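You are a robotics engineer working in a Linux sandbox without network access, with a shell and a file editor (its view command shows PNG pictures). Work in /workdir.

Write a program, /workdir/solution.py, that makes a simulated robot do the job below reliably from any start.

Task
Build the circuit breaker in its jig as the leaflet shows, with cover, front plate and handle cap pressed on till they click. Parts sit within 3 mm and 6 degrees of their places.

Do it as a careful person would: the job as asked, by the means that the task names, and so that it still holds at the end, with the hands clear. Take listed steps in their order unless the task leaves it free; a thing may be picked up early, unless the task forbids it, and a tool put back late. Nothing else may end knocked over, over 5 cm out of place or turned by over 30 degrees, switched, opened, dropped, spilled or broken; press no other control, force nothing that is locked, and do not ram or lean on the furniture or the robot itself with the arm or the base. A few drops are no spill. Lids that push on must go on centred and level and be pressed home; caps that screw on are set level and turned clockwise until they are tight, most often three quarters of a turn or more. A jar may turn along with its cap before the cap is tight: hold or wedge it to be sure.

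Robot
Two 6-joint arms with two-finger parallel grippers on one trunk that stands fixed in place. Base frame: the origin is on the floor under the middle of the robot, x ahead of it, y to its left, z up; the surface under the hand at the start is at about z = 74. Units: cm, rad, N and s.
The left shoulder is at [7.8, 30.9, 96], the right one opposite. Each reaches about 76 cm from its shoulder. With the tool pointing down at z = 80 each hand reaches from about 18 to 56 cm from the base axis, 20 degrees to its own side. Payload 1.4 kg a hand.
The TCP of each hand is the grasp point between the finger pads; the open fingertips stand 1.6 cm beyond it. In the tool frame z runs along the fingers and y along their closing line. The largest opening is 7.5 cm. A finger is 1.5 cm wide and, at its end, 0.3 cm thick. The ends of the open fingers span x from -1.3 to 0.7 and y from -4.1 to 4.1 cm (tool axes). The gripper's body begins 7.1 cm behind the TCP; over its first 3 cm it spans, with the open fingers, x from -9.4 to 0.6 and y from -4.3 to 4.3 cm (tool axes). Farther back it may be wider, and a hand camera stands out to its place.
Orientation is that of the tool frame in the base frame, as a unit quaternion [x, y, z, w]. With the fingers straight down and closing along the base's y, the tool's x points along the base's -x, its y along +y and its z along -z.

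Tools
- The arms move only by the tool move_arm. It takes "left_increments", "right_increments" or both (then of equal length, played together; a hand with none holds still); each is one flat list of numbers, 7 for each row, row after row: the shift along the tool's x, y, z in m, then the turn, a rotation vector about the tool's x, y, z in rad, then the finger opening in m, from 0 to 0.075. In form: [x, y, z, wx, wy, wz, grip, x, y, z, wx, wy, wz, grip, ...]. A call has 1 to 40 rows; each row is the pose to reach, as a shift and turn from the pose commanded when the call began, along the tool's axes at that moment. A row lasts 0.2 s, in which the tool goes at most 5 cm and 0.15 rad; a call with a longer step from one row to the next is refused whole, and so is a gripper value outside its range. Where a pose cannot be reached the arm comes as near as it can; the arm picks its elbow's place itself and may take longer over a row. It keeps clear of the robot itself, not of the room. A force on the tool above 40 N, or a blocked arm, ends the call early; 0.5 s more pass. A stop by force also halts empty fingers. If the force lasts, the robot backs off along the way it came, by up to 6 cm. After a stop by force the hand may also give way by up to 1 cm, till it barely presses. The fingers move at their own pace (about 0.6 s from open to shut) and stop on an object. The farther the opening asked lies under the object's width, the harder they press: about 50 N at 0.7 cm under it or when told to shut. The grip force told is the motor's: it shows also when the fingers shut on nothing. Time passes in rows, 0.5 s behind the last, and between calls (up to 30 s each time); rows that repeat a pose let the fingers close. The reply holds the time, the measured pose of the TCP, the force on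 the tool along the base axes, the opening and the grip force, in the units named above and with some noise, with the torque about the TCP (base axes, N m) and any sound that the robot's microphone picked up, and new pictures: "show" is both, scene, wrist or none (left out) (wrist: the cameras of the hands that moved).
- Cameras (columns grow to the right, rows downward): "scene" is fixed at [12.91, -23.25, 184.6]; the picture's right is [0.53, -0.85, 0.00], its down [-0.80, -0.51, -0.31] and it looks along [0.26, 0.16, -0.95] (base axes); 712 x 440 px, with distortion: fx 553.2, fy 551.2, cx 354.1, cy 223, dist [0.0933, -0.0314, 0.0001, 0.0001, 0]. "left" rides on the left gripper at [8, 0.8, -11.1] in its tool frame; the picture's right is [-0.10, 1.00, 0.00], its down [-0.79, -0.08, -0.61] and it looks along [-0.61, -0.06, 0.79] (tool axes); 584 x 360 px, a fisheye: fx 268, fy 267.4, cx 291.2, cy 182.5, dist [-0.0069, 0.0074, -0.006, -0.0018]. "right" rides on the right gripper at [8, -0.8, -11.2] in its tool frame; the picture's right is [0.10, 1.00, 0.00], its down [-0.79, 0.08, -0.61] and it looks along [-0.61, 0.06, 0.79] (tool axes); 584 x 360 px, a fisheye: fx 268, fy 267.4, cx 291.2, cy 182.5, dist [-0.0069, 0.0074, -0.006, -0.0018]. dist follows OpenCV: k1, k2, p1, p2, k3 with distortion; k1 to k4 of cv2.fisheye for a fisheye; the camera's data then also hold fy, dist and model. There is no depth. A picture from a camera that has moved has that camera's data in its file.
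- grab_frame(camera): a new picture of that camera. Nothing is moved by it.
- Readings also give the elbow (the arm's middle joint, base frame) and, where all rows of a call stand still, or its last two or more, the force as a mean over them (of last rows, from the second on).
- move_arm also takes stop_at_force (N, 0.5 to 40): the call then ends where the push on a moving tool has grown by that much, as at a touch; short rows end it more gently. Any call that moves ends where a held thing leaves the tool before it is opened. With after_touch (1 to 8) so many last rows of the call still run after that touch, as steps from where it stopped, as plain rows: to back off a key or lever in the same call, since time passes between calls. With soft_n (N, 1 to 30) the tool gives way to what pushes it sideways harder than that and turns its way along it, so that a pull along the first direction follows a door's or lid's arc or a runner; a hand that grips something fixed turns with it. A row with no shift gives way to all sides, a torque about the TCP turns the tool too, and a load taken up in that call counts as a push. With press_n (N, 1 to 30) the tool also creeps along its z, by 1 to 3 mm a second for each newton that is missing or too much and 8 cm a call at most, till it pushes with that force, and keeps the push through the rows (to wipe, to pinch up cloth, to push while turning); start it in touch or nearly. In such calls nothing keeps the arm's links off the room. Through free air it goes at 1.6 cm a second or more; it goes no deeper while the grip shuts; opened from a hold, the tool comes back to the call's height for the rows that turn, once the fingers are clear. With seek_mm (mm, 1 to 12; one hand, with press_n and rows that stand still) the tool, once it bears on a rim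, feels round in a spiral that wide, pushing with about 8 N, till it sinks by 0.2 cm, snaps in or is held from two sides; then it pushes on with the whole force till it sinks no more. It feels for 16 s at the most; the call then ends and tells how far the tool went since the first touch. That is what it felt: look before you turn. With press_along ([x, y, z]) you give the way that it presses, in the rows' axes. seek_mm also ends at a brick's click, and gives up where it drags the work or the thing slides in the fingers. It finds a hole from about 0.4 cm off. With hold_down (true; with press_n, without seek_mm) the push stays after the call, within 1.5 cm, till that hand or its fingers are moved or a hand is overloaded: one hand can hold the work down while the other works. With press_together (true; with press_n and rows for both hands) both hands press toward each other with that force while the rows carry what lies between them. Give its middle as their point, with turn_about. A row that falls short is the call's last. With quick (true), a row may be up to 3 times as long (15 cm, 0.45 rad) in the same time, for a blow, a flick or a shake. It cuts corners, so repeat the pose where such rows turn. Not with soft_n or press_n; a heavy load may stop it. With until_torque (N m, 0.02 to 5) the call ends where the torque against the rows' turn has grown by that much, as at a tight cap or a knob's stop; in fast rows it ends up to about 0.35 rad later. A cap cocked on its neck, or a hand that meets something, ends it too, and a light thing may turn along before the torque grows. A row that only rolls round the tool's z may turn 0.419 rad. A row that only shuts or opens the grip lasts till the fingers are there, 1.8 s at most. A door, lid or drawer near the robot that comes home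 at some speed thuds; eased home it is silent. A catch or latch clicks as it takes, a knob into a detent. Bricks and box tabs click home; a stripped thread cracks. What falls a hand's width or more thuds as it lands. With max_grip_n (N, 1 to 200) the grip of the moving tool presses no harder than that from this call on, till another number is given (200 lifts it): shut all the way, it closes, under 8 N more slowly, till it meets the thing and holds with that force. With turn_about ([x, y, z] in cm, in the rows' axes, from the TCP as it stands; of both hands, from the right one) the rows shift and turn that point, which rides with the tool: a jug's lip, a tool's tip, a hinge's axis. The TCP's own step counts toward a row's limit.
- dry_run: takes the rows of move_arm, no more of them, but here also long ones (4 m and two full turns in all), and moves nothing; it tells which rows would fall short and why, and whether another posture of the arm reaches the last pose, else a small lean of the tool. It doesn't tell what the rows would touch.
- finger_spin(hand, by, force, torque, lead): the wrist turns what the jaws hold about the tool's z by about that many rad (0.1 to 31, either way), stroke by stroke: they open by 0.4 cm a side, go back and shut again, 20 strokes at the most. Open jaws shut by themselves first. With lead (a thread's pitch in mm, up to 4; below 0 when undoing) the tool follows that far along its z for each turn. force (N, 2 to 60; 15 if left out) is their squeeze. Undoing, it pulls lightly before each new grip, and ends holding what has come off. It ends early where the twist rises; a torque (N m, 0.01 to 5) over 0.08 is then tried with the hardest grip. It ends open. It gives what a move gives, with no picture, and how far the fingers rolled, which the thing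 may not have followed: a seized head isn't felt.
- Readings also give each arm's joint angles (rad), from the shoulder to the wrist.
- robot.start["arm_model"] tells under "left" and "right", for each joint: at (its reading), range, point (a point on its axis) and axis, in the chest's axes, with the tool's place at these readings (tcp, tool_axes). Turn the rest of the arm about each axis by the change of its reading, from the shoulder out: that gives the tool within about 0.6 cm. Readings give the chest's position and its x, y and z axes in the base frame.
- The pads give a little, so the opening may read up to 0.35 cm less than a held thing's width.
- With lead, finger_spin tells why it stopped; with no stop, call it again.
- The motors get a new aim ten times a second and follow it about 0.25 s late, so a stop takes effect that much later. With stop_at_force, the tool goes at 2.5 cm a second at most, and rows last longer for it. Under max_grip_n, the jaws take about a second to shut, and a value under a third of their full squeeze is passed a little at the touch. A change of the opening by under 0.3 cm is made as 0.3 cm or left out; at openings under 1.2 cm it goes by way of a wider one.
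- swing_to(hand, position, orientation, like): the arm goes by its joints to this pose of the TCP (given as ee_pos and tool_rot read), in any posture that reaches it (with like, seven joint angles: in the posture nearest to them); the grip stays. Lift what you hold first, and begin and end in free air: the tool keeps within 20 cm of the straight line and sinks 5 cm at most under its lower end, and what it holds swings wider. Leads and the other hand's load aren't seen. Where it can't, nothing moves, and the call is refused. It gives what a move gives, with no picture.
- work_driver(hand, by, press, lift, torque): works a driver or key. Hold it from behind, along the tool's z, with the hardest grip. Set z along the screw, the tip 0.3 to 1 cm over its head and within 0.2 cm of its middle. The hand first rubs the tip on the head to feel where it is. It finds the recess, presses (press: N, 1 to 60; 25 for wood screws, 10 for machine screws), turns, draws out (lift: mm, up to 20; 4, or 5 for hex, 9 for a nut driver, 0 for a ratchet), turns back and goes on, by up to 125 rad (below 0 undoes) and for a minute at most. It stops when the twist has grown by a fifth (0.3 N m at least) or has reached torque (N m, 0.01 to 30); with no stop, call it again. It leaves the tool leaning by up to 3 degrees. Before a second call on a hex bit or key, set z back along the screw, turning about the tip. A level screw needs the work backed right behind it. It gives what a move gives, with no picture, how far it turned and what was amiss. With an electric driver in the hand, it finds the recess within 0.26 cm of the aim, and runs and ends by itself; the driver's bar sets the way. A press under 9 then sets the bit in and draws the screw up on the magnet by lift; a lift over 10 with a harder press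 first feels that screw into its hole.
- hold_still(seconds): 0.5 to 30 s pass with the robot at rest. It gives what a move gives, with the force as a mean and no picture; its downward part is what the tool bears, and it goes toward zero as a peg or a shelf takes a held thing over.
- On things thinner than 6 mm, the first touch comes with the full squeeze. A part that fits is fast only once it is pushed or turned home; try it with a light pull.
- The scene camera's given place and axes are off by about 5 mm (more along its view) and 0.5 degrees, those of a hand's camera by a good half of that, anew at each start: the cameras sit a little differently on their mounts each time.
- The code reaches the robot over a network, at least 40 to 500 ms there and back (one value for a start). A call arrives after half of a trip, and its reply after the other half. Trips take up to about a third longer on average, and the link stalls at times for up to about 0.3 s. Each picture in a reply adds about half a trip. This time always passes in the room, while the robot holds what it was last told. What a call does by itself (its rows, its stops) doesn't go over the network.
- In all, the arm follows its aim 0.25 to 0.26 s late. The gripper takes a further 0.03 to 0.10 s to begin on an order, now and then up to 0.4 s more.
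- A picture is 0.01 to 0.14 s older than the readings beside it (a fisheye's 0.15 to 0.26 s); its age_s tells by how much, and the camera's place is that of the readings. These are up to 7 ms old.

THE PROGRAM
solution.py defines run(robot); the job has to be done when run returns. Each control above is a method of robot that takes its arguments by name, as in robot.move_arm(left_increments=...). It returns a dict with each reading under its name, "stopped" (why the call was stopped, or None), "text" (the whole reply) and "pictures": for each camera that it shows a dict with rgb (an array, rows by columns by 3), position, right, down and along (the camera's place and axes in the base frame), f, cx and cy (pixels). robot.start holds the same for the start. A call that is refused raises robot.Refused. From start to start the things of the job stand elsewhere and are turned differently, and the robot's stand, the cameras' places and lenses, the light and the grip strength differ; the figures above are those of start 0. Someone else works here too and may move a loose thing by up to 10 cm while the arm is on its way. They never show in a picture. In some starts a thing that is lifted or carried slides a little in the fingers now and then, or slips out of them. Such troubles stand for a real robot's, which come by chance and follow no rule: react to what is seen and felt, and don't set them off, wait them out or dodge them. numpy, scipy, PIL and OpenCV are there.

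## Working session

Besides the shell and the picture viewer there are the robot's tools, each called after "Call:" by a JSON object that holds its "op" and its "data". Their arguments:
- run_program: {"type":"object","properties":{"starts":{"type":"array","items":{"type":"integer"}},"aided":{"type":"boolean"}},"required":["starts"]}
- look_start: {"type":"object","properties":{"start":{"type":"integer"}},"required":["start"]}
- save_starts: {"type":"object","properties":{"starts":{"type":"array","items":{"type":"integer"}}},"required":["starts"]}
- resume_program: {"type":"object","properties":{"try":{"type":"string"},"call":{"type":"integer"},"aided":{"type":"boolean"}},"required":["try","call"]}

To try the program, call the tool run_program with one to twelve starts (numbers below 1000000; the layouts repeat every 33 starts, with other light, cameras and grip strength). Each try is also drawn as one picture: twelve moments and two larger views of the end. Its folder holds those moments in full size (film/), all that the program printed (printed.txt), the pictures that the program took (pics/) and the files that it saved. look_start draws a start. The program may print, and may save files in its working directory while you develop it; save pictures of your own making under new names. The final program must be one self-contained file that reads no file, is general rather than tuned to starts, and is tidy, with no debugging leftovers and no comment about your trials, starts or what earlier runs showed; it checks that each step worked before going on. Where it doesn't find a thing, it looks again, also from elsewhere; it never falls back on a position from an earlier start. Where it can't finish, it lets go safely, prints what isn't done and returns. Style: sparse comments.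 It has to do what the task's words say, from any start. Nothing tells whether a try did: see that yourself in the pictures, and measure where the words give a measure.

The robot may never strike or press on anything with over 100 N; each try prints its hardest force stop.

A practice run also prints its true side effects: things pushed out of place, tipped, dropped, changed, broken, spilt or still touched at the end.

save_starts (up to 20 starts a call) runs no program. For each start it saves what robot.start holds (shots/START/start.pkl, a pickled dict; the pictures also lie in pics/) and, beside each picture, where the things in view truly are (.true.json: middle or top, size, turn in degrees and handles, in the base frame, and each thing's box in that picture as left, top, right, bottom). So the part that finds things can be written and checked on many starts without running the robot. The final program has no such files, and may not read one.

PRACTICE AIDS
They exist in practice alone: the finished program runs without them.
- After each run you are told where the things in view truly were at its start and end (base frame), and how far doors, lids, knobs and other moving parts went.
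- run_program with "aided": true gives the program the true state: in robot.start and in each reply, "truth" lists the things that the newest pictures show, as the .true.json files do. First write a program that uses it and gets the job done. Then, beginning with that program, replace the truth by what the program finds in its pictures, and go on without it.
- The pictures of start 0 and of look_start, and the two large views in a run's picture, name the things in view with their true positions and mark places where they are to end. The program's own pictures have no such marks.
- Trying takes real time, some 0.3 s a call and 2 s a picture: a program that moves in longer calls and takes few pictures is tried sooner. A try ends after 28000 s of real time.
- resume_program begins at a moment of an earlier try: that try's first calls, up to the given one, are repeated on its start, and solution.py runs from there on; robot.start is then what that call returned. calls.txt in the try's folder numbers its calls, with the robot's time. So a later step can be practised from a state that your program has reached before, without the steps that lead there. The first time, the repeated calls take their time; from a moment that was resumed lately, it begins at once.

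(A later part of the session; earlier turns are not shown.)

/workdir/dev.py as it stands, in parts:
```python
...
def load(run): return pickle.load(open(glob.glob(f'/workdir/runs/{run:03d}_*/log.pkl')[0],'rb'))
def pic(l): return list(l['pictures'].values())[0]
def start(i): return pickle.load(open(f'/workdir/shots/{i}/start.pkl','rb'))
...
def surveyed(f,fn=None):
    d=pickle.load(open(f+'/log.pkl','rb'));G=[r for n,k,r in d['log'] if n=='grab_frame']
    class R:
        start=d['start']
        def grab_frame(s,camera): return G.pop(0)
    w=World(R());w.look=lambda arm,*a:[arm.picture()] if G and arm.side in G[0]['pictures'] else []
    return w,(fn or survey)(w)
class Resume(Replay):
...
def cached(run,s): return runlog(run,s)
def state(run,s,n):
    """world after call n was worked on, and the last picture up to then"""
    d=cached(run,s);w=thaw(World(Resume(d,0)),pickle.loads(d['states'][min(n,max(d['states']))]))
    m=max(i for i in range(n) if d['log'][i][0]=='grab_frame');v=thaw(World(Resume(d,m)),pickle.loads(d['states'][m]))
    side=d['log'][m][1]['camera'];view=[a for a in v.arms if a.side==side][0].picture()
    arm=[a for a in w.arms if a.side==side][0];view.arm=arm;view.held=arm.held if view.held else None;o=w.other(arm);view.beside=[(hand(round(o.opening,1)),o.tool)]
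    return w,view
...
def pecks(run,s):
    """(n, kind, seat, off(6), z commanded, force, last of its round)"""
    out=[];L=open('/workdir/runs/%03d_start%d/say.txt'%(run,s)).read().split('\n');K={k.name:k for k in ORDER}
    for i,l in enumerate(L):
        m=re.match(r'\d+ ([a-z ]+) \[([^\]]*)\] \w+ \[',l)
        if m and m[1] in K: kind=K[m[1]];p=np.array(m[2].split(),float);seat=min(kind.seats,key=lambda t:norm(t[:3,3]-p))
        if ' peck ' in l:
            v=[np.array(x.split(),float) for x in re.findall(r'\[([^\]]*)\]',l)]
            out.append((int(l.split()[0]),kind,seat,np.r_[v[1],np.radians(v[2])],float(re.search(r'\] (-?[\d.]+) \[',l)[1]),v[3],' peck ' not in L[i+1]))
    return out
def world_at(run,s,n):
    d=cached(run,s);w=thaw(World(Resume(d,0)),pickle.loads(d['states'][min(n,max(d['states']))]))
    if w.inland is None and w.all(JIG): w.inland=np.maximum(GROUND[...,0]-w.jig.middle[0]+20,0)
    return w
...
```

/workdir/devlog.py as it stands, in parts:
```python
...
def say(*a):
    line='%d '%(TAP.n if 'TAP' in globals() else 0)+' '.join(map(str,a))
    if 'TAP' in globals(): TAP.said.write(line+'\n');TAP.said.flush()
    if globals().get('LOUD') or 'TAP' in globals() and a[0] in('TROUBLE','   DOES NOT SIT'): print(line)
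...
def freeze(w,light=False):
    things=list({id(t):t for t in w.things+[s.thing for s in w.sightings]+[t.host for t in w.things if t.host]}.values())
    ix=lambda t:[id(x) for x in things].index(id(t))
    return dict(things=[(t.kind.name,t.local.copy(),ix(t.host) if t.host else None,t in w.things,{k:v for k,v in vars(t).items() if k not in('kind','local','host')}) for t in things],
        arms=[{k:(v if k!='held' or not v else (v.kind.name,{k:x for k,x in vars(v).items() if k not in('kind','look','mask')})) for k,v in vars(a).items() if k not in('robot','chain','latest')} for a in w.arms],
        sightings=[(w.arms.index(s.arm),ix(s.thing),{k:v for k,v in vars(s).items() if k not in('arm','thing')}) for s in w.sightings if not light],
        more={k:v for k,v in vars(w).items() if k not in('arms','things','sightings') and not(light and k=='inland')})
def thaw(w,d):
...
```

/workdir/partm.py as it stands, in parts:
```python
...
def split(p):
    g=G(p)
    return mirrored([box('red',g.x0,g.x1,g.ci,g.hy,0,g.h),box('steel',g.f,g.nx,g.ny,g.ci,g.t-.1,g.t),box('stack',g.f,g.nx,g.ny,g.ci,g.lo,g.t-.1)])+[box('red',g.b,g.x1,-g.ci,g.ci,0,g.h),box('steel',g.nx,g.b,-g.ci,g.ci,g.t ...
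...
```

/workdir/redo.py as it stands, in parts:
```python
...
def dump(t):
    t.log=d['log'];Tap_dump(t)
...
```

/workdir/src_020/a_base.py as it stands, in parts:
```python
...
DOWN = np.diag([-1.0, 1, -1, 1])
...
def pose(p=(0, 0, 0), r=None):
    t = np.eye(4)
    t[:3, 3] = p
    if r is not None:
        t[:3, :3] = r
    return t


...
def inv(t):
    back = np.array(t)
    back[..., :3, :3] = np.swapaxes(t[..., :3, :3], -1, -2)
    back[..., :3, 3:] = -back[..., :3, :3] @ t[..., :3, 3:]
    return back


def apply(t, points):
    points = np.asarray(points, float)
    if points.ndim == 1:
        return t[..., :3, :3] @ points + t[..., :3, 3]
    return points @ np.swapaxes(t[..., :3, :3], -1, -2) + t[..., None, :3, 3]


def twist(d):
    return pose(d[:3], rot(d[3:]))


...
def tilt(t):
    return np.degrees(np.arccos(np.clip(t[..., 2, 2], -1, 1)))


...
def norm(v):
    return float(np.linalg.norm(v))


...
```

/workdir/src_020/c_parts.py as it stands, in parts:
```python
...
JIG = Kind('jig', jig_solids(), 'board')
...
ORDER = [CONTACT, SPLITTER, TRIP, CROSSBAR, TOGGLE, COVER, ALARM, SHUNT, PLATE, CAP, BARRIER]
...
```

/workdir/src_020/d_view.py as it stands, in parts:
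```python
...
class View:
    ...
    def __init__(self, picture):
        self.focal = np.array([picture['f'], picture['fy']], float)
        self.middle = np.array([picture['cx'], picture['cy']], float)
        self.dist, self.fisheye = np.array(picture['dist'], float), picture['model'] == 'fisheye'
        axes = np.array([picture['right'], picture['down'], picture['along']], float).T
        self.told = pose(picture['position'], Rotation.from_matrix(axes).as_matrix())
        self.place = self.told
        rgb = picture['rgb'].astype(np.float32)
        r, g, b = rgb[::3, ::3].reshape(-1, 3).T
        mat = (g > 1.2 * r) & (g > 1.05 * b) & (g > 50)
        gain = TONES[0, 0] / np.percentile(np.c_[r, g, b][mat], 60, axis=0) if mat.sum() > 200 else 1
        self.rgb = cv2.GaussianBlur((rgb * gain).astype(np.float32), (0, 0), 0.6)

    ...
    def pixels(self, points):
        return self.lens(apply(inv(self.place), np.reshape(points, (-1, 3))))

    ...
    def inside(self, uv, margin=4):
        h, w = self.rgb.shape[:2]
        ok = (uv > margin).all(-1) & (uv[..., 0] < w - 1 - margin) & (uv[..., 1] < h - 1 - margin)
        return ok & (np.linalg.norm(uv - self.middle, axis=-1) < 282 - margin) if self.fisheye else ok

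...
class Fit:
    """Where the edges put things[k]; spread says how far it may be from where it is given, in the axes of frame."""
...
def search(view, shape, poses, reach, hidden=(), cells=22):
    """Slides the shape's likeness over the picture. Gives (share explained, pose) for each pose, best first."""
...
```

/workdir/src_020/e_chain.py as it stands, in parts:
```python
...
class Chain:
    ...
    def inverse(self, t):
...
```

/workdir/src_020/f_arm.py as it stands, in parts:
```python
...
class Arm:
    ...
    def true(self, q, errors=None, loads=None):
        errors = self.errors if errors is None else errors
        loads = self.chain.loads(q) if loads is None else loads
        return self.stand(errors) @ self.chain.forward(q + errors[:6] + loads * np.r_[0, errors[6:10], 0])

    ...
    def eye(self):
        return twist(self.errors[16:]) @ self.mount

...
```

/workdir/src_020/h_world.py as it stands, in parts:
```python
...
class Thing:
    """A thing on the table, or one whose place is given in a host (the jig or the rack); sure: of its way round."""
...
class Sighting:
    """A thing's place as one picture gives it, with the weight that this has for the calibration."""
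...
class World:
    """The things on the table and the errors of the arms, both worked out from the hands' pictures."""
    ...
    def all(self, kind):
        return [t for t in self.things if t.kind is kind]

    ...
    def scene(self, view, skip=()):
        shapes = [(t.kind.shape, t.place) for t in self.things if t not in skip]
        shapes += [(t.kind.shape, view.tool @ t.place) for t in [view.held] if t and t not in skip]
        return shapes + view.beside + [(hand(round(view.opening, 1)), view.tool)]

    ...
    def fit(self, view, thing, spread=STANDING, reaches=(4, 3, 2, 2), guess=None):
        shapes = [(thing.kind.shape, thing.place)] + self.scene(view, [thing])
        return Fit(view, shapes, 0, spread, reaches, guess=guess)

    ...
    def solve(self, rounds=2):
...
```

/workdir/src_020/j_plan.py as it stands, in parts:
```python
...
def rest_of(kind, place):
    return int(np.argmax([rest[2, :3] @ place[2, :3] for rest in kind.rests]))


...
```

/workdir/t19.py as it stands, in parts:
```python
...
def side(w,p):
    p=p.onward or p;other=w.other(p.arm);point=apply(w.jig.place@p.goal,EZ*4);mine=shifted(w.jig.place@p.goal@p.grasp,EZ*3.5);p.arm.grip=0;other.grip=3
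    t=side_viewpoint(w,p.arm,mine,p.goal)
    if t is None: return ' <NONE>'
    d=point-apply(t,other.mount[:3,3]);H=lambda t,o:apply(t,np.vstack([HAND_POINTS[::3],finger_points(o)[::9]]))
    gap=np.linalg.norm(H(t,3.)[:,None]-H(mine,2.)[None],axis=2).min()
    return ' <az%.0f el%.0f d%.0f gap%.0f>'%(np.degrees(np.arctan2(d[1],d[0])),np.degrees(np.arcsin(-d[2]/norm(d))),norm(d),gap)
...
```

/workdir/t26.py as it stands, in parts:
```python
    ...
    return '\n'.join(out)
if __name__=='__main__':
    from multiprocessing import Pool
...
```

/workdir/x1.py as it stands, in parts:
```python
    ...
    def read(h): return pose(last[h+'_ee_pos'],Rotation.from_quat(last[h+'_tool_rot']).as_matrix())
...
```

```bash
cd /workdir && cat > t28.py <<'E'
from dev import *
import dev,copy
dev.LOUD=False
def gather(a):
    run,s=a;d=cached(run,s);L=open('runs/%03d_start%d/say.txt'%(run,s)).read().split('\n')
    first,last=min(d['marks']),max(d['marks']);w=thaw(World(Resume(d,0)),d['marks'][last][1]);n0=len(d['marks'][first][1]['sightings'])
    Q={}
    for n,(name,kw,r) in enumerate(d['log']):
        if name=='grab_frame':
            arm=[x for x in w.arms if x.side==kw['camera']][0];p=r['pictures'][arm.side]
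            Q[n+1]=arm.chain.inverse(pose(p['position'],Rotation.from_matrix(np.array([p['right'],p['down'],p['along']]).T).as_matrix())@inv(arm.told_mount))
    ev=[(0 if k<n0 else min(Q,key=lambda n:norm(Q[n]-x.q)),'old',x,None) for k,x in enumerate(w.sightings)]
    for i,l in enumerate(L):
        if '  sight ' not in l or ' at [' not in L[i+1]: continue
        n=int(l.split()[0])
        if n>last: break
        wn,v=state(run,s,n);v.beside=[];t=min([t for t in wn.things if t.kind in ORDER and t.host is not wn.jig],key=lambda t:norm(t.middle-apply(world_at(run,s,n+1).arms[wn.arms.index(v.arm)].tool,(0,0,1))))
        hidden=wn.scene(v,[t]);g=search(v,t.kind.shape,[t.place],1,hidden)[0][1]
        f=Fit(v,[(t.kind.shape,t.place)]+hidden,0,(2,2,0.25,0.004,0.004,0.3),(6,4,3,2,2,2),guess=g)
        qg=world_at(run,s,n+1).arms[wn.arms.index(v.arm)].q;v.arm=w.arms[wn.arms.index(v.arm)]
        ev.append((n,'part',Sighting(v,Thing(t.kind,t.place),f),(qg,f.score,f.focus)))
        for big in wn.all(JIG):
            if v.inside(v.pixels(big.middle),-60)[0] or True:
                f=wn.fit(v,big,(0.6,0.6,0.4,0.008,0.008,0.02),(8,6,4,3,2,2))
                if f.score>.65 and f.seen>150: ev.append((n,'jig',Sighting(v,w.jig,f),None))
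    return w,ev
def one(a):
    w,ev=gather(a);out=[]
    def cal(f):
        w.sightings=[e[2] for e in ev if f(e)];w.solve(3);return [x.errors.copy() for x in w.arms]
    ref=cal(lambda e:True)
    for n,what,x,more in ev:
        if what!='part': continue
        k=w.arms.index(x.arm);qg,score,focus=more;z=lambda E:x.arm.true(qg,E[k])[2,3]-x.arm.true(qg,ref[k])[2,3]
        size=lambda E:(apply(x.arm.true(x.q,E[k])@twist(E[k][16:])@x.arm.mount@inv(x.back)@twist(x.pull),focus)-apply(x.thing.place,focus))[2]
        A=cal(lambda e:e[0]<n and e[1]=='old');B0=cal(lambda e:e[0]<n);B=cal(lambda e:e[0]<=n)
        out.append((a[1],n,x.arm.side[0],x.thing.kind.name,tilt(x.arm.true(qg)@DOWN),qg[2],size(A),size(ref),z(A),z(B0),z(B),any(e[0]==n and e[1]=='jig' for e in ev)))
    return out
if __name__=='__main__':
    from multiprocessing import Pool
    R=sum(Pool(2).map(one,[(20,s) for s in (3,6,14,16,18,19,22,32)]+[(19,s) for s in (4,11,12,28)],1),[]);pickle.dump(R,open('t28.pkl','wb'))
E
time OMP_NUM_THREADS=1 python t28.py; ./py <<'E'
R=pickle.load(open('t28.pkl','rb'))
for r in R:
    if abs(r[8])>.3: print('%d %d %s %-14s tilt %2.0f elbow %.1f size %.2f (ref %.2f)  zA %.2f zB0 %.2f zB %.2f %s'%r)
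X=np.array([r[4:11] for r in R]);print(len(R),'rms',np.sqrt((X[:,2:]**2).mean(0)))
for k in ORDER:
    Y=np.array([r[7] for r in R if r[3]==k.name]);print(k.name,len(Y),'%.2f %.2f'%(Y.mean(),Y.std()))
E
```

```text
Still running in the background as job /tmp/bash_jobs.1000/a3f1d4efeb00 (pid 9941).
```

```bash
cd /workdir; J=/tmp/bash_jobs.1000/a3f1d4efeb00; ls $J; cat $J/stdout | head -50; tail -5 $J/stderr; ps aux | grep t28 | head -5; free -m
```

```text
pid
stderr
stdout
waiter
agent    10089  0.0  0.0   4320  2684 ?        S    00:05   0:00 grep t28
               total        used        free      shared  buff/cache   available
Mem:            3984        1702        2365          13          81        2281
Swap:              0           0           0
```

```bash
cd /workdir && cat > t29.py <<'E'
from t28 import *
def two(a):
    w,ev=gather(a);out=[]
    w.sightings=[e[2] for e in ev if e[1]!='part' and e[2].thing.kind is JIG];w.solve(4)
    for n,what,x,more in ev:
        if what!='part': continue
        qg,score,focus=more;eye=x.arm.true(x.q)@x.arm.eye;p=apply(eye@inv(x.back)@twist(x.pull),focus);d=p-eye[:3,3]
        out.append((a[1],n,x.thing.kind.name,rest_of(x.thing.kind,x.thing.place),-d[2]/norm(d),norm(d),(p-apply(x.thing.place,focus))[2],score))
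    return out
if __name__=='__main__':
    R=sum(pmap(two,[(20,s) for s in (3,6,14,16,18,19,22,32)]+[(19,s) for s in (4,11,12,28)]),[]);pickle.dump(R,open('t29.pkl','wb'))
    for k in ORDER:
        for lo,hi in ((0,.55),(.55,.75),(.75,1)):
            Y=np.array([r[4:] for r in R if r[2]==k.name and lo<r[4]<hi])
            if len(Y): e=Y[:,2]/Y[:,0]/Y[:,1]*100;print('%-17s %.2f n %2d far %.1f dz %.2f+-%.2f  rel %.1f+-%.1f median %.1f'%(k.name,hi,len(Y),Y[:,1].mean(),Y[:,2].mean(),Y[:,2].std(),e.mean(),e.std(),np.median(e)))
E
OMP_NUM_THREADS=1 timeout 500 python t29.py
```

```text
fixed contact     0.55 n  6 far 17.0 dz 0.26+-0.06  rel 3.0+-0.6 median 3.3
fixed contact     0.75 n 11 far 18.0 dz 0.27+-0.11  rel 2.3+-1.1 median 2.7
fixed contact     1.00 n 46 far 20.3 dz 0.35+-0.19  rel 1.9+-1.1 median 2.0
splitter pack     0.55 n  3 far 17.7 dz 0.08+-0.09  rel 0.9+-1.0 median 1.1
splitter pack     0.75 n 13 far 18.7 dz 0.01+-0.07  rel 0.1+-0.6 median 0.2
splitter pack     1.00 n 44 far 19.1 dz 0.27+-0.17  rel 1.6+-1.0 median 1.4
trip unit         0.55 n  6 far 19.5 dz -0.23+-0.19  rel -2.7+-2.2 median -3.5
trip unit         0.75 n  9 far 19.3 dz -0.06+-0.11  rel -0.4+-0.8 median -0.8
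trip unit         1.00 n 29 far 19.7 dz -0.27+-0.14  rel -1.5+-0.7 median -1.5
contact crossbar  0.75 n  3 far 18.1 dz 0.22+-0.11  rel 2.1+-1.5 median 1.2
contact crossbar  1.00 n  4 far 19.7 dz 0.22+-0.04  rel 1.2+-0.3 median 1.2
toggle mechanism  0.75 n  3 far 18.5 dz 0.05+-0.11  rel 0.4+-1.0 median 0.6
toggle mechanism  1.00 n 12 far 19.6 dz 0.17+-0.14  rel 1.0+-0.8 median 0.9
cover             1.00 n  6 far 20.0 dz 0.25+-0.01  rel 1.4+-0.0 median 1.4
alarm switch      0.75 n  2 far 21.6 dz -0.11+-0.12  rel -0.6+-0.7 median -0.6
alarm switch      1.00 n  8 far 19.1 dz -0.01+-0.05  rel -0.1+-0.3 median -0.1
shunt release     0.75 n  1 far 18.7 dz -0.15+-0.00  rel -1.3+-0.0 median -1.3
shunt release     1.00 n  5 far 19.2 dz -0.08+-0.19  rel -0.5+-1.2 median -0.7
front plate       1.00 n  7 far 18.7 dz 0.04+-0.09  rel 0.2+-0.5 median -0.0
handle cap        0.55 n  9 far 17.1 dz 0.06+-0.24  rel 0.7+-3.5 median 1.7
handle cap        1.00 n 10 far 19.2 dz 0.47+-0.27  rel 2.7+-1.5 median 2.7
phase barrier     0.55 n  3 far 39.5 dz 0.37+-0.16  rel 4.0+-2.3 median 5.2
phase barrier     0.75 n  5 far 18.9 dz 0.33+-0.15  rel 2.8+-1.4 median 2.6
phase barrier     1.00 n  6 far 19.7 dz 0.54+-0.22  rel 3.1+-1.4 median 2.8
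```

```bash
cd /workdir && wc -l src/*.py && cat src/a_base.py src/b_shape.py
```

```text
   108 src/a_base.py
   124 src/b_shape.py
   146 src/c_parts.py
   189 src/d_view.py
    80 src/e_chain.py
   180 src/f_arm.py
    81 src/g_relief.py
   164 src/h_world.py
   251 src/i_find.py
   308 src/j_plan.py
   314 src/k_close.py
   325 src/l_work.py
  2270 total
import contextlib
import functools
import itertools

import cv2
import numpy as np
from scipy import fft
from scipy.spatial import ConvexHull, cKDTree
from scipy.spatial.transform import Rotation

EX, EY, EZ = np.eye(3)
DOWN = np.diag([-1.0, 1, -1, 1])


# ---------------------------------------------------------------- geometry (cm, rad)

def skew(v):
    return np.array([[0, -v[2], v[1]], [v[2], 0, -v[0]], [-v[1], v[0], 0]])


def rot(v):
    angle = np.sqrt(np.dot(v, v))
    if angle < 1e-12:
        return np.eye(3)
    k = skew(np.asarray(v) / angle)
    return np.eye(3) + np.sin(angle) * k + (1 - np.cos(angle)) * k @ k


def rotvec(r):
    v = np.stack([r[..., 2, 1] - r[..., 1, 2], r[..., 0, 2] - r[..., 2, 0], r[..., 1, 0] - r[..., 0, 1]], -1) / 2
    s, c = np.linalg.norm(v, axis=-1), (np.trace(r, axis1=-2, axis2=-1) - 1) / 2
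    if np.min(c) < -0.99:
        return Rotation.from_matrix(r).as_rotvec()
    return v * (np.arctan2(s, c) / np.maximum(s, 1e-12))[..., None]


def pose(p=(0, 0, 0), r=None):
    t = np.eye(4)
    t[:3, 3] = p
    if r is not None:
        t[:3, :3] = r
    return t


def turn(axis, degrees):
    return pose(r=rot(axis * np.radians(degrees)))


def inv(t):
    back = np.array(t)
    back[..., :3, :3] = np.swapaxes(t[..., :3, :3], -1, -2)
    back[..., :3, 3:] = -back[..., :3, :3] @ t[..., :3, 3:]
    return back


def apply(t, points):
    points = np.asarray(points, float)
    if points.ndim == 1:
        return t[..., :3, :3] @ points + t[..., :3, 3]
    return points @ np.swapaxes(t[..., :3, :3], -1, -2) + t[..., None, :3, 3]


def twist(d):
    return pose(d[:3], rot(d[3:]))


def untwist(t):
    return np.concatenate([t[..., :3, 3], rotvec(t[..., :3, :3])], -1)


def adjoint(t):
    """Carries a twist from the frame t to the frame that t is given in."""
    r = t[:3, :3]
    return np.block([[r, skew(t[:3, 3]) @ r], [0 * r, r]])


def shifted(t, d):
    moved = np.array(t)
    moved[..., :3, 3] += d
    return moved


def heading(t):
    return np.degrees(np.arctan2(t[1, 0] - t[0, 1], t[0, 0] + t[1, 1]))


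def tilt(t):
    return np.degrees(np.arccos(np.clip(t[..., 2, 2], -1, 1)))


def wrap(degrees):
    return (degrees + 180) % 360 - 180


def norm(v):
    return float(np.linalg.norm(v))


class Trouble(Exception):
    """A step that did not work; with a spot, things there may not be as they are believed to be."""

    def __init__(self, text, spot=None):
        super().__init__(text)
        self.spot = spot


class OutOfReach(Trouble):
    pass

# ---------------------------------------------------------------- shapes

PAINT = {  # colour of an upper face and of a side face, with the mat as it is given here
    'mat': ((100, 160, 130), (65, 104, 85)), 'board': ((150, 88, 63), (84, 55, 38)),
    'black': ((62, 59, 60), (27, 26, 26)), 'hole': ((52, 50, 51), (30, 29, 28)),
    'steel': ((218, 210, 213), (108, 116, 108)), 'copper': ((224, 129, 74), (85, 63, 32)),
    'red': ((232, 74, 70), (121, 34, 27)), 'brown': ((155, 97, 70), (97, 56, 30)),
    'cream': ((243, 230, 210), (132, 125, 100)), 'white': ((250, 240, 243), (134, 134, 128)),
    'orange': ((270, 146, 86), (150, 85, 40)), 'blue': ((105, 143, 222), (19, 66, 124)),
    'navy': ((51, 93, 170), (12, 40, 88)), 'yellow': ((258, 220, 78), (140, 118, 22)),
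    'grey': ((165, 162, 165), (78, 83, 91)), 'mirror': ((185, 182, 183), (83, 107, 94)),
    'slate': ((80, 76, 78), (37, 34, 31)), 'brass': ((163, 140, 76), (95, 97, 43)),
    'stack': ((110, 112, 114), (62, 62, 60)), 'paper': ((230, 214, 203), (200, 188, 176)),
    'finger': ((55, 55, 55), (50, 52, 51)),
}
PAINTS = list(PAINT)
TONES = np.array(list(PAINT.values()), np.float32)
FINGER, METALS = PAINTS.index('finger'), [PAINTS.index(paint) for paint in ('steel', 'mirror', 'brass')]


def box(paint, x0, x1, y0, y1, z0, z1):
    return paint, np.array(list(itertools.product((x0, x1), (y0, y1), (z0, z1))), float)


def patch(paint, x0, x1, y0, y1, z):
    return box(paint, x0, x1, y0, y1, z - 0.01, z + 0.01)


def peg(paint, centre, radius, length, axis=2, sides=8):
    a = (np.arange(sides) + 0.5) * 2 * np.pi / sides
    ring = [(radius * np.cos(t), radius * np.sin(t), h) for h in (0, length) for t in a]
    return paint, np.roll(np.array(ring), axis + 1, axis=1) + centre


def mirrored(solids, axis=1):
    return solids + [(paint, v * (1 - 2 * np.eye(3)[axis])) for paint, v in solids]


def spread(solids, offsets):
    return [(paint, v + o) for o in offsets for paint, v in solids]


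class Shape:
    """A thing made of painted convex solids."""

    def __init__(self, solids, step=0.25):
        planes, first, paints, ends, sides, points, base = [], [], [], [], [], [], 0
        for paint, v in solids:
            faces = []
            for eq in ConvexHull(v).equations:
                if not any(np.abs(eq - f).max() < 1e-6 for f in faces):
                    faces.append(eq)
            faces = np.array(faces)
            on = np.abs(v @ faces[:, :3].T + faces[:, 3]) < 1e-6
            size = np.ptp(v, axis=0)
            thin = int(np.argmin(size))
            for i, j in itertools.combinations(range(len(v)), 2):
                shared = np.flatnonzero(on[i] & on[j])
                doubled = size[thin] < 0.05 and min(v[i, thin], v[j, thin]) < v[:, thin].mean()
                if len(shared) == 2 and not doubled and paint != 'finger':
                    ends.append((base + i, base + j))
                    sides.append(shared + len(planes) if size[thin] >= 0.05 else (-1, -1))
            first.append(len(planes))
            planes += list(faces)
            paints += [PAINTS.index(paint)] * len(faces)
            points.append(v)
            base += len(v)
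        self.solids, self.points = points, np.vstack(points)
        self.planes, self.paints, counts = np.array(planes), np.array(paints), np.diff(first + [len(planes)])
        self.groups = [np.array(first)[counts == n, None] + np.arange(n) for n in np.unique(counts)]
        self.lo, self.hi = self.points.min(0), self.points.max(0)
        self.centre, self.radius = (self.lo + self.hi) / 2, norm(self.hi - self.lo) / 2
        marks = []
        for (i, j), faces in zip(ends, sides):
            n = int(norm(self.points[i] - self.points[j]) / step + 0.4)
            marks += [(i, j, *faces, (k + 0.5) / n) for k in range(n)]
        marks = np.array(marks).reshape(-1, 5)
        self.ends, self.sides, self.share = marks[:, :2].astype(int), marks[:, 2:4].astype(int), marks[:, 4:]
        a, b = self.points[self.ends[:, 0]], self.points[self.ends[:, 1]]
        self.marks = a + (b - a) * self.share
        self.tangents = (b - a) / np.linalg.norm(b - a, axis=1, keepdims=True)

    def cast(self, origin, rays):
        """Distance to the first face along each ray (own frame), and that face."""
        gap = self.planes[:, :3] @ origin + self.planes[:, 3]
        scaled = (-self.planes[:, :3] / np.where(gap == 0, 1e-9, gap)[:, None]).astype(np.float32)
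        rays = np.ascontiguousarray(rays.T, np.float32)
        nearest, face = np.full(rays.shape[1], 1e-6, np.float32), np.zeros(rays.shape[1], int)
        for group in self.groups:
            ranked = np.take_along_axis(group, np.argsort(-gap[group], 1), 1)
            count = np.maximum((gap[group] > 0).sum(1, keepdims=True), 1)
            front = np.take_along_axis(ranked, np.minimum(np.arange(count.max()), count - 1), 1).T
            back = np.take_along_axis(ranked, np.maximum(np.arange(count.min(), group.shape[1]), count), 1).T
            entering = (scaled[front.ravel()] @ rays).reshape(*front.shape, -1)  # inverse distances
            enter = entering.min(0)
            enter *= enter > (scaled[back.ravel()] @ rays).reshape(*back.shape, -1).max(0)
            i = np.flatnonzero(enter.max(0) > nearest)
            solid = enter[:, i].argmax(0)
            nearest[i], face[i] = enter[solid, i], front[entering[:, solid, i].argmin(0), solid]
        return 1 / nearest, face


def cast(things, origin, rays):
    """Depth, paint, upward part of the normal and thing met by each ray; the mat where none is met."""
    n = len(rays)
    depth, paint, which = np.full(n, 1e4), np.zeros(n, int), np.full(n, -1)
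    normal = np.tile(EZ, (n, 1))
    for k, (shape, t) in enumerate(things):
        to = apply(t, shape.centre) - origin
        near = np.flatnonzero(to @ to - np.maximum(rays @ to, 0) ** 2 < shape.radius ** 2)
        for part in np.array_split(near, len(near) // 2000 + 1) if len(near) else ():
            d, face = shape.cast(apply(inv(t), origin), rays[part] @ t[:3, :3])
            hit = d < depth[part]
            i, face = part[hit], face[hit]
            depth[i], paint[i], which[i] = d[hit], shape.paints[face], k
            normal[i] = shape.planes[face, :3] @ t[:3, :3].T
    return depth, paint, normal, which


def tone(paint, normal):
    up = np.clip(normal[:, 2:], 0, 1)
    return TONES[paint, 0] * up + TONES[paint, 1] * (1 - up)
```

```bash
cd /workdir && cat src/c_parts.py
```

```text
# ---------------------------------------------------------------- the kit
# Parts are given as they stand in the breaker: x away from the robot, y to the left, z from their foot.

TABLE, POLE = 74.0, 3.4
SLOTS = (-3.9, -1.3, 1.3, 3.9)
POLES = [(0, k * POLE, 0) for k in (-1, 0, 1)]


def bolt(x, y, z):
    return [peg('steel', (x, y, z), 0.67, 0.08, sides=12), peg('hole', (x, y, z), 0.48, 0.54, sides=6)]


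def lug(inner, outer):
    return [box('steel', inner, outer, -1, 1, 0.35, 3.2), peg('hole', ((inner + outer) / 2, 0, 3.3), 0.29, 0.02, sides=6),
            peg('hole', (outer - 0.01, 0, 1.4), 0.71, 0.02, axis=0, sides=10)]


def jig_solids():
    quarter = bolt(7.9, 7.3, 0.81) + [
        box('steel', 6.79, 9.11, 5.41, 6.12, 0.81, 2.04), box('steel', 8.41, 9.11, 3.89, 5.41, 0.81, 2.04),
        box('black', 0.7, 6.95, 1.6, 1.8, 1.31, 3.62), box('black', 7.03, 7.22, 1.21, 2.19, 1.31, 3.62),
        box('black', 7.22, 8.25, 1.21, 1.4, 1.31, 3.62), box('black', 7.22, 8.25, 2, 2.19, 1.31, 3.62),
        box('black', 2.2, 2.34, 4.62, 4.98, 1.31, 3.62), box('black', 8, 8.25, 2.19, 4.98, 0.81, 1.92)]
    half = [box('black', -8.25, 8.25, 4.98, 5.25, 0.81, 3.62), box('black', -0.7, 0.7, 1.6, 1.8, 1.31, 2.36)]
    for x in (-6.19, -2.83, 3.22, 6.18):
        half += [box('black', x - 0.07, x + 0.07, y0, y1, 1.31, 3.62) for y0, y1 in ((1.24, 2.16), (4.64, 4.98))]
    return (mirrored(mirrored(quarter, 0) + half) + mirrored([box('black', 8, 8.25, -1.21, 1.21, 0.81, 1.92)], 0)
            + spread([patch('board', -5.61, -3.4, -0.81, 0.81, 1.31)], POLES)
            + [box('board', -9.46, 9.46, -8.32, 8.32, 0, 0.81), box('black', -8.24, 8.24, -5.24, 5.24, 0.81, 1.31),
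               box('black', 2.09, 2.31, -4.98, 4.98, 1.31, 1.8)])


def cover_solids():
    half = [box('white', -1.57, 1.57, 4.58, 5.26, 0.85, 3.63), box('white', -1.57, 1.57, 0.8, 2.26, 0.85, 3.63),
            box('grey', -1.57, 1.57, 2.26, 4.58, 2.2, 2.4), box('black', -1.2, 1.2, 0.8, 1.68, 3.63, 5.13)]
    end = [box('white', 1.57, 6.31, -5.26, 5.26, 0.85, 3.63), box('black', 1.2, 1.78, -1.68, 1.68, 3.63, 5.13)]
    vents = [patch('hole', x - 0.12, x + 0.12, -1.09, 1.09, 3.63) for x in (3.8, 4.4, 5, 5.6)]
    tabs = mirrored(mirrored([box('white', 1.35, 2.1, 4.65, 4.9, 0, 0.85)], 0))
    return (mirrored(half) + mirrored(end, 0) + spread(vents, POLES) + tabs
            + [patch('orange', -5.81, -3.31, 1.01, 4.41, 3.63)])


class Kind:
    """What a thing looks like, where it belongs and how it may be held.

    seats: places in the jig. holds: (closing axes, reluctance, bounds of the block that is held).
    gates: (height over the seat at which it meets a guide, play along x, play along y). drop: how far it may slide in
    by itself. host: the part that it goes onto. twins: (axis, angles) of the turns after which it looks much the same.
    """

    def __init__(self, name, solids, marker, count=1, seats=(), holds=(), gates=(), drop=0.0, turns=(0,), host=None,
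                 clicks=False, twins=None, label=None):
        self.name, self.shape, self.marker, self.count = name, Shape(solids), PAINTS.index(marker), count
        self.seats = [pose(s[:3]) @ turn(EZ, s[3] if len(s) > 3 else 0) for s in seats]
        self.holds, self.gates, self.drop, self.host, self.clicks, self.label = holds, np.array(gates), drop, host, clicks, label
        self.turns, middle = [turn(EZ, a) for a in turns], pose(self.shape.centre)
        self.twins = twins and np.array([middle @ turn(twins[0], a) @ inv(middle) for a in twins[1]])
        bounds = np.array([(v.min(0), v.max(0)) for v in self.shape.solids])
        bulk = np.ptp(bounds, axis=1).prod(1)
        self.balance = bulk @ bounds.mean(1) / bulk.sum()
        faces = np.unique(ConvexHull(self.shape.points).equations.round(4), axis=0)
        heights = -faces[:, :3] @ self.balance - faces[:, 3]
        stable = (heights[:, None] * (faces[:, :3] @ faces[:, :3].T) <= heights + 1e-3).all(1)
        self.rests = [np.eye(4)]
        for face in faces[stable & (heights < 1.5 * self.balance[2])]:
            if all(rest[2, :3] @ face[:3] > -0.95 for rest in self.rests):
                axis = np.cross(EZ, face[:3]) if face[2] < 0.999 else EY
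                self.rests.append(pose((0, 0, -face[3]), rot(axis / norm(axis) * np.arccos(-face[2]))))


JIG = Kind('jig', jig_solids(), 'board')
RACK_SOLIDS = [box('navy', -6.5, 6.5, -2.2, 2.2, 0, 0.5)] + mirrored(bolt(5.67, 0, 0.5), 0) + spread(
    mirrored([box('navy', 0.24, 0.55, -1.6, 1.6, 0.5, 2)], 0), [(x, 0, 0) for x in SLOTS])
RACK = Kind('rack', RACK_SOLIDS, 'navy', seats=[(x, 0, 0.5, 90) for x in SLOTS])
FULL_RACK = Kind('rack', RACK_SOLIDS + [box('grey', x - 0.14, x + 0.14, -2.75, 2.75, 0.5, 6.1) for x in SLOTS], 'navy')
CONTACT = Kind('fixed contact', lug(1.27, 2.75) + [
    box('copper', -2.75, 2.75, -1.01, 1.01, 0, 0.35), box('steel', -2.47, -1.85, -0.37, 0.37, 0.35, 0.51)],
    'copper', 3, [(5.16, y, 1.31) for y in (0, POLE, -POLE)],
    [('xy', 0, 1.27, 2.75, -1, 1, 0, 3.2)], [(2.31, 0.6, 0.22), (0.55, 0.1, 0.12)], drop=0.1)
SPLITTER = Kind('splitter pack', mirrored([
    box('red', -1.29, 1.29, 1.29, 1.51, 0, 3.95), box('steel', -1.12, -0.02, 0.65, 1.29, 3.8, 3.9),
    box('stack', -1.12, -0.02, 0.65, 1.29, 0.2, 3.8)]) + [
    box('red', 1.2, 1.29, -1.29, 1.29, 0, 3.75), box('steel', -0.02, 1.26, -1.29, 1.29, 3.8, 3.9),
    box('stack', -0.02, 1.2, -1.29, 1.29, 0.2, 3.8)],
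    'red', 3, [(4.7, y, 1.8) for y in (0, POLE, -POLE)],
    [('y', 0, -1.29, 1.29, -1.51, 1.51, 0, 3.95), ('x', 0.2, -1.29, 1.29, 0.65, 1.51, 0, 3.9),
     ('x', 0.2, -1.29, 1.29, -1.51, -0.65, 0, 3.9)], [(1.82, 0.11, 0.11)], drop=1.15)
TRIP = Kind('trip unit', lug(-0.97, -2.45) + mirrored([box('brown', -0.53, 2.45, 1.3, 1.51, 0, 4.25)]) + [
    box('steel', -0.36, 2.45, -1.3, 1.3, 4.1, 4.25), peg('blue', (1.36, 0, 4.25), 0.53, 0.06, sides=10),
    box('brown', 2.25, 2.45, -1.3, 1.3, 0, 1.15), box('copper', -2.45, -0.1, -1, 1, 0, 0.35),
    box('hole', -0.2, 2.2, -1.3, 1.3, 0.35, 4.1), box('stack', 2.2, 2.3, -0.8, 0.8, 1.15, 4.1)],
    'brown', 3, [(-5.46, y, 1.31) for y in (0, POLE, -POLE)],
    [('y', 0, -0.53, 2.45, -1.51, 1.51, 0, 4.25), ('x', 0.5, -0.53, 2.45, -1.51, 1.51, 0, 4.25),
     ('y', 0.3, -2.45, -0.97, -1, 1, 0, 3.2)], [(2.31, 0.12, 0.11), (0.55, 0.12, 0.12)], drop=1.3)
CROSSBAR = Kind('contact crossbar', spread([
    box('cream', -2.65, -0.67, -1.08, 1.08, 0, 2.5), patch('copper', -2.36, -0.67, -0.34, 0.34, 2.5),
    box('copper', -0.67, 2.64, -0.4, 0.4, 0.45, 1.17)], POLES) + [box('cream', -2.27, -1.05, -4.88, 4.88, 0.1, 1.32)],
    'cream', 1, [(1.66, 0, 2.28)], [('xy', 0, -2.65, -0.67, y - 1.08, y + 1.08, 0, 2.5) for _, y, _ in POLES],
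    [(3, 0.38, 0.2), (1.24, 0.1, 0.1)], drop=0.4)
TOGGLE = Kind('toggle mechanism', mirrored([
    box('mirror', -2.14, -0.4, 1.21, 1.48, 0, 4.55), box('mirror', 0.96, 2.14, 1.21, 1.48, 0, 4.55),
    box('mirror', -0.4, 0.96, 1.21, 1.48, 2.3, 4.55), box('hole', -1.7, 1.82, 0.41, 1.21, 3.8, 4.54)]) + [
    box('mirror', 0, 0.52, -0.39, 0.39, 4.55, 7.45), box('steel', -2.07, 2.04, -0.4, 0.4, 4.25, 4.56),
    box('brass', -2.04, -1.74, -1.21, 1.21, 4, 4.3), box('brass', 1.8, 2.1, -1.21, 1.21, 4, 4.3)],
    'hole', 1, [(-0.28, 0, 1.31)], [('y', 0, -2.14, 2.14, -1.48, 1.48, 2.3, 4.55), ('xy', 1, 0, 0.52, -0.39, 0.39, 4.55, 7.45)],
    [(4.25, 0.55, 0.5), (3.47, 1, 0.13), (2.3, 0.1, 0.11)], drop=0.4, twins=(EZ, (0, 180)))
COVER = Kind('cover', cover_solids(), 'orange', 1, [(0, 0, 2.77)], [('xy', 0, -1.78, 1.78, -1.68, 1.68, 3.63, 5.13)],
             [(2.1, 0.12, 0.15), (0.9, 0.1, 0.1)], clicks=True)
TERMINALS = [peg('brass', (x, y, 2.15), 0.22, 0.03, sides=6) for x in (-1.02, 1.02) for y in (-0.6, 0, 0.6)]
ALARM, SHUNT = (
    Kind(name, [box(paint, -1.5, 1.5, -1.1, 1.1, 0, 2.15)] + TERMINALS, paint, 1, [(0, y, 5.17)],
         [('xy', 0, -1.5, 1.5, -1.1, 1.1, 0, 2.15)], [(1.23, 0.09, 0.09)], drop=0.6, host=COVER, twins=(EZ, (0, 180)), label=label)
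    for name, paint, y, label in (('alarm switch', 'yellow', 3.42, ('AL', 1.15)), ('shunt release', 'blue', -3.42, ('SHT', 1.5))))
PLATE = Kind('front plate', mirrored([
    box('slate', -2.7, 2.7, 1.8, 5.03, 1.17, 1.37), box('slate', -2.7, 2.7, 4.83, 5.03, 0, 1.17)]) + mirrored([
    box('slate', 2.5, 2.7, -4.83, 4.83, 0, 1.17), box('slate', 1.88, 2.7, -1.8, 1.8, 1.17, 1.37)], 0) + [
    patch('orange', -2.68, -2.07, -4.9, 4.9, 1.37)],
    'orange', 1, [(0, 0, 6.4)], [('x', 0, -2.7, 2.7, -5.03, 5.03, 0, 1.37)], [(0.95, 0.5, 0.25), (0.4, 0.1, 0.1)],
    host=COVER, clicks=True)
CAP = Kind('handle cap', [box('red', -0.65, 0.65, -1.09, 1.09, 0, 2.18)], 'red', 1, [(-0.02, 0, 7.9)],
           [('xy', 0, -0.65, 0.65, -1.09, 1.09, 0, 2.18)], [(0.86, 0.08, 0.08)], turns=(0, 180), host=TOGGLE, clicks=True,
           twins=(EX, (0, 90, 180, 270)))
BARRIER = Kind('phase barrier', [box('grey', -2.75, -1.96, -0.25, 0.25, 0, 5.6), box('grey', -1.96, 2.75, -0.14, 0.14, 0, 5.6)],
               'grey', 4, [(10.03, -1.7, 1.31), (10.03, 1.7, 1.31), (-10.03, 1.7, 1.31, 180), (-10.03, -1.7, 1.31, 180)],
               [('y', 0, -1.96, 2.75, -0.14, 0.14, 0, 5.6)], [(2.31, 0.12, 0.08)])
LEAFLET = Kind('leaflet', [('paper', apply(turn(EY, -60), box('paper', 0, 29.7, -21, 21, -0.3, 0)[1]))], 'paper')
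STAND = Shape([box('paper', x, 19, -21, 21, 0, min(1.73 * x + 1, 26)) for x in np.arange(0, 15, 0.5)], step=99)
ORDER = [CONTACT, SPLITTER, TRIP, CROSSBAR, TOGGLE, COVER, ALARM, SHUNT, PLATE, CAP, BARRIER]


SECTIONS = np.array([(-6.1, 0.48, -6.92, 0.34, 2.48), (-4.73, 0.51, -5.78, 0.26, 2.44),  # z, both x, both y of a finger
                     (-0.61, 0.59, -2.34, 0.02, 0.66), (1.63, 0.63, -0.47, 0, 0.31)])


def finger_at(z):
    return [np.interp(z, SECTIONS[:, 0], column) for column in SECTIONS.T[1:]]


def finger_solids(opening, paint):
    rings = [[(x, opening / 2 + y, s[0]) for x in s[1:3] for y in s[3:]] for s in SECTIONS]
    return mirrored([(paint, np.array(a + b)) for a, b in zip(rings, rings[1:])])


PALM = [box('finger', -9.4, 0.8, -5, 5, -10, -6.1), box('finger', -7.6, -1.2, -3.2, 3.2, -26, -10)]
```

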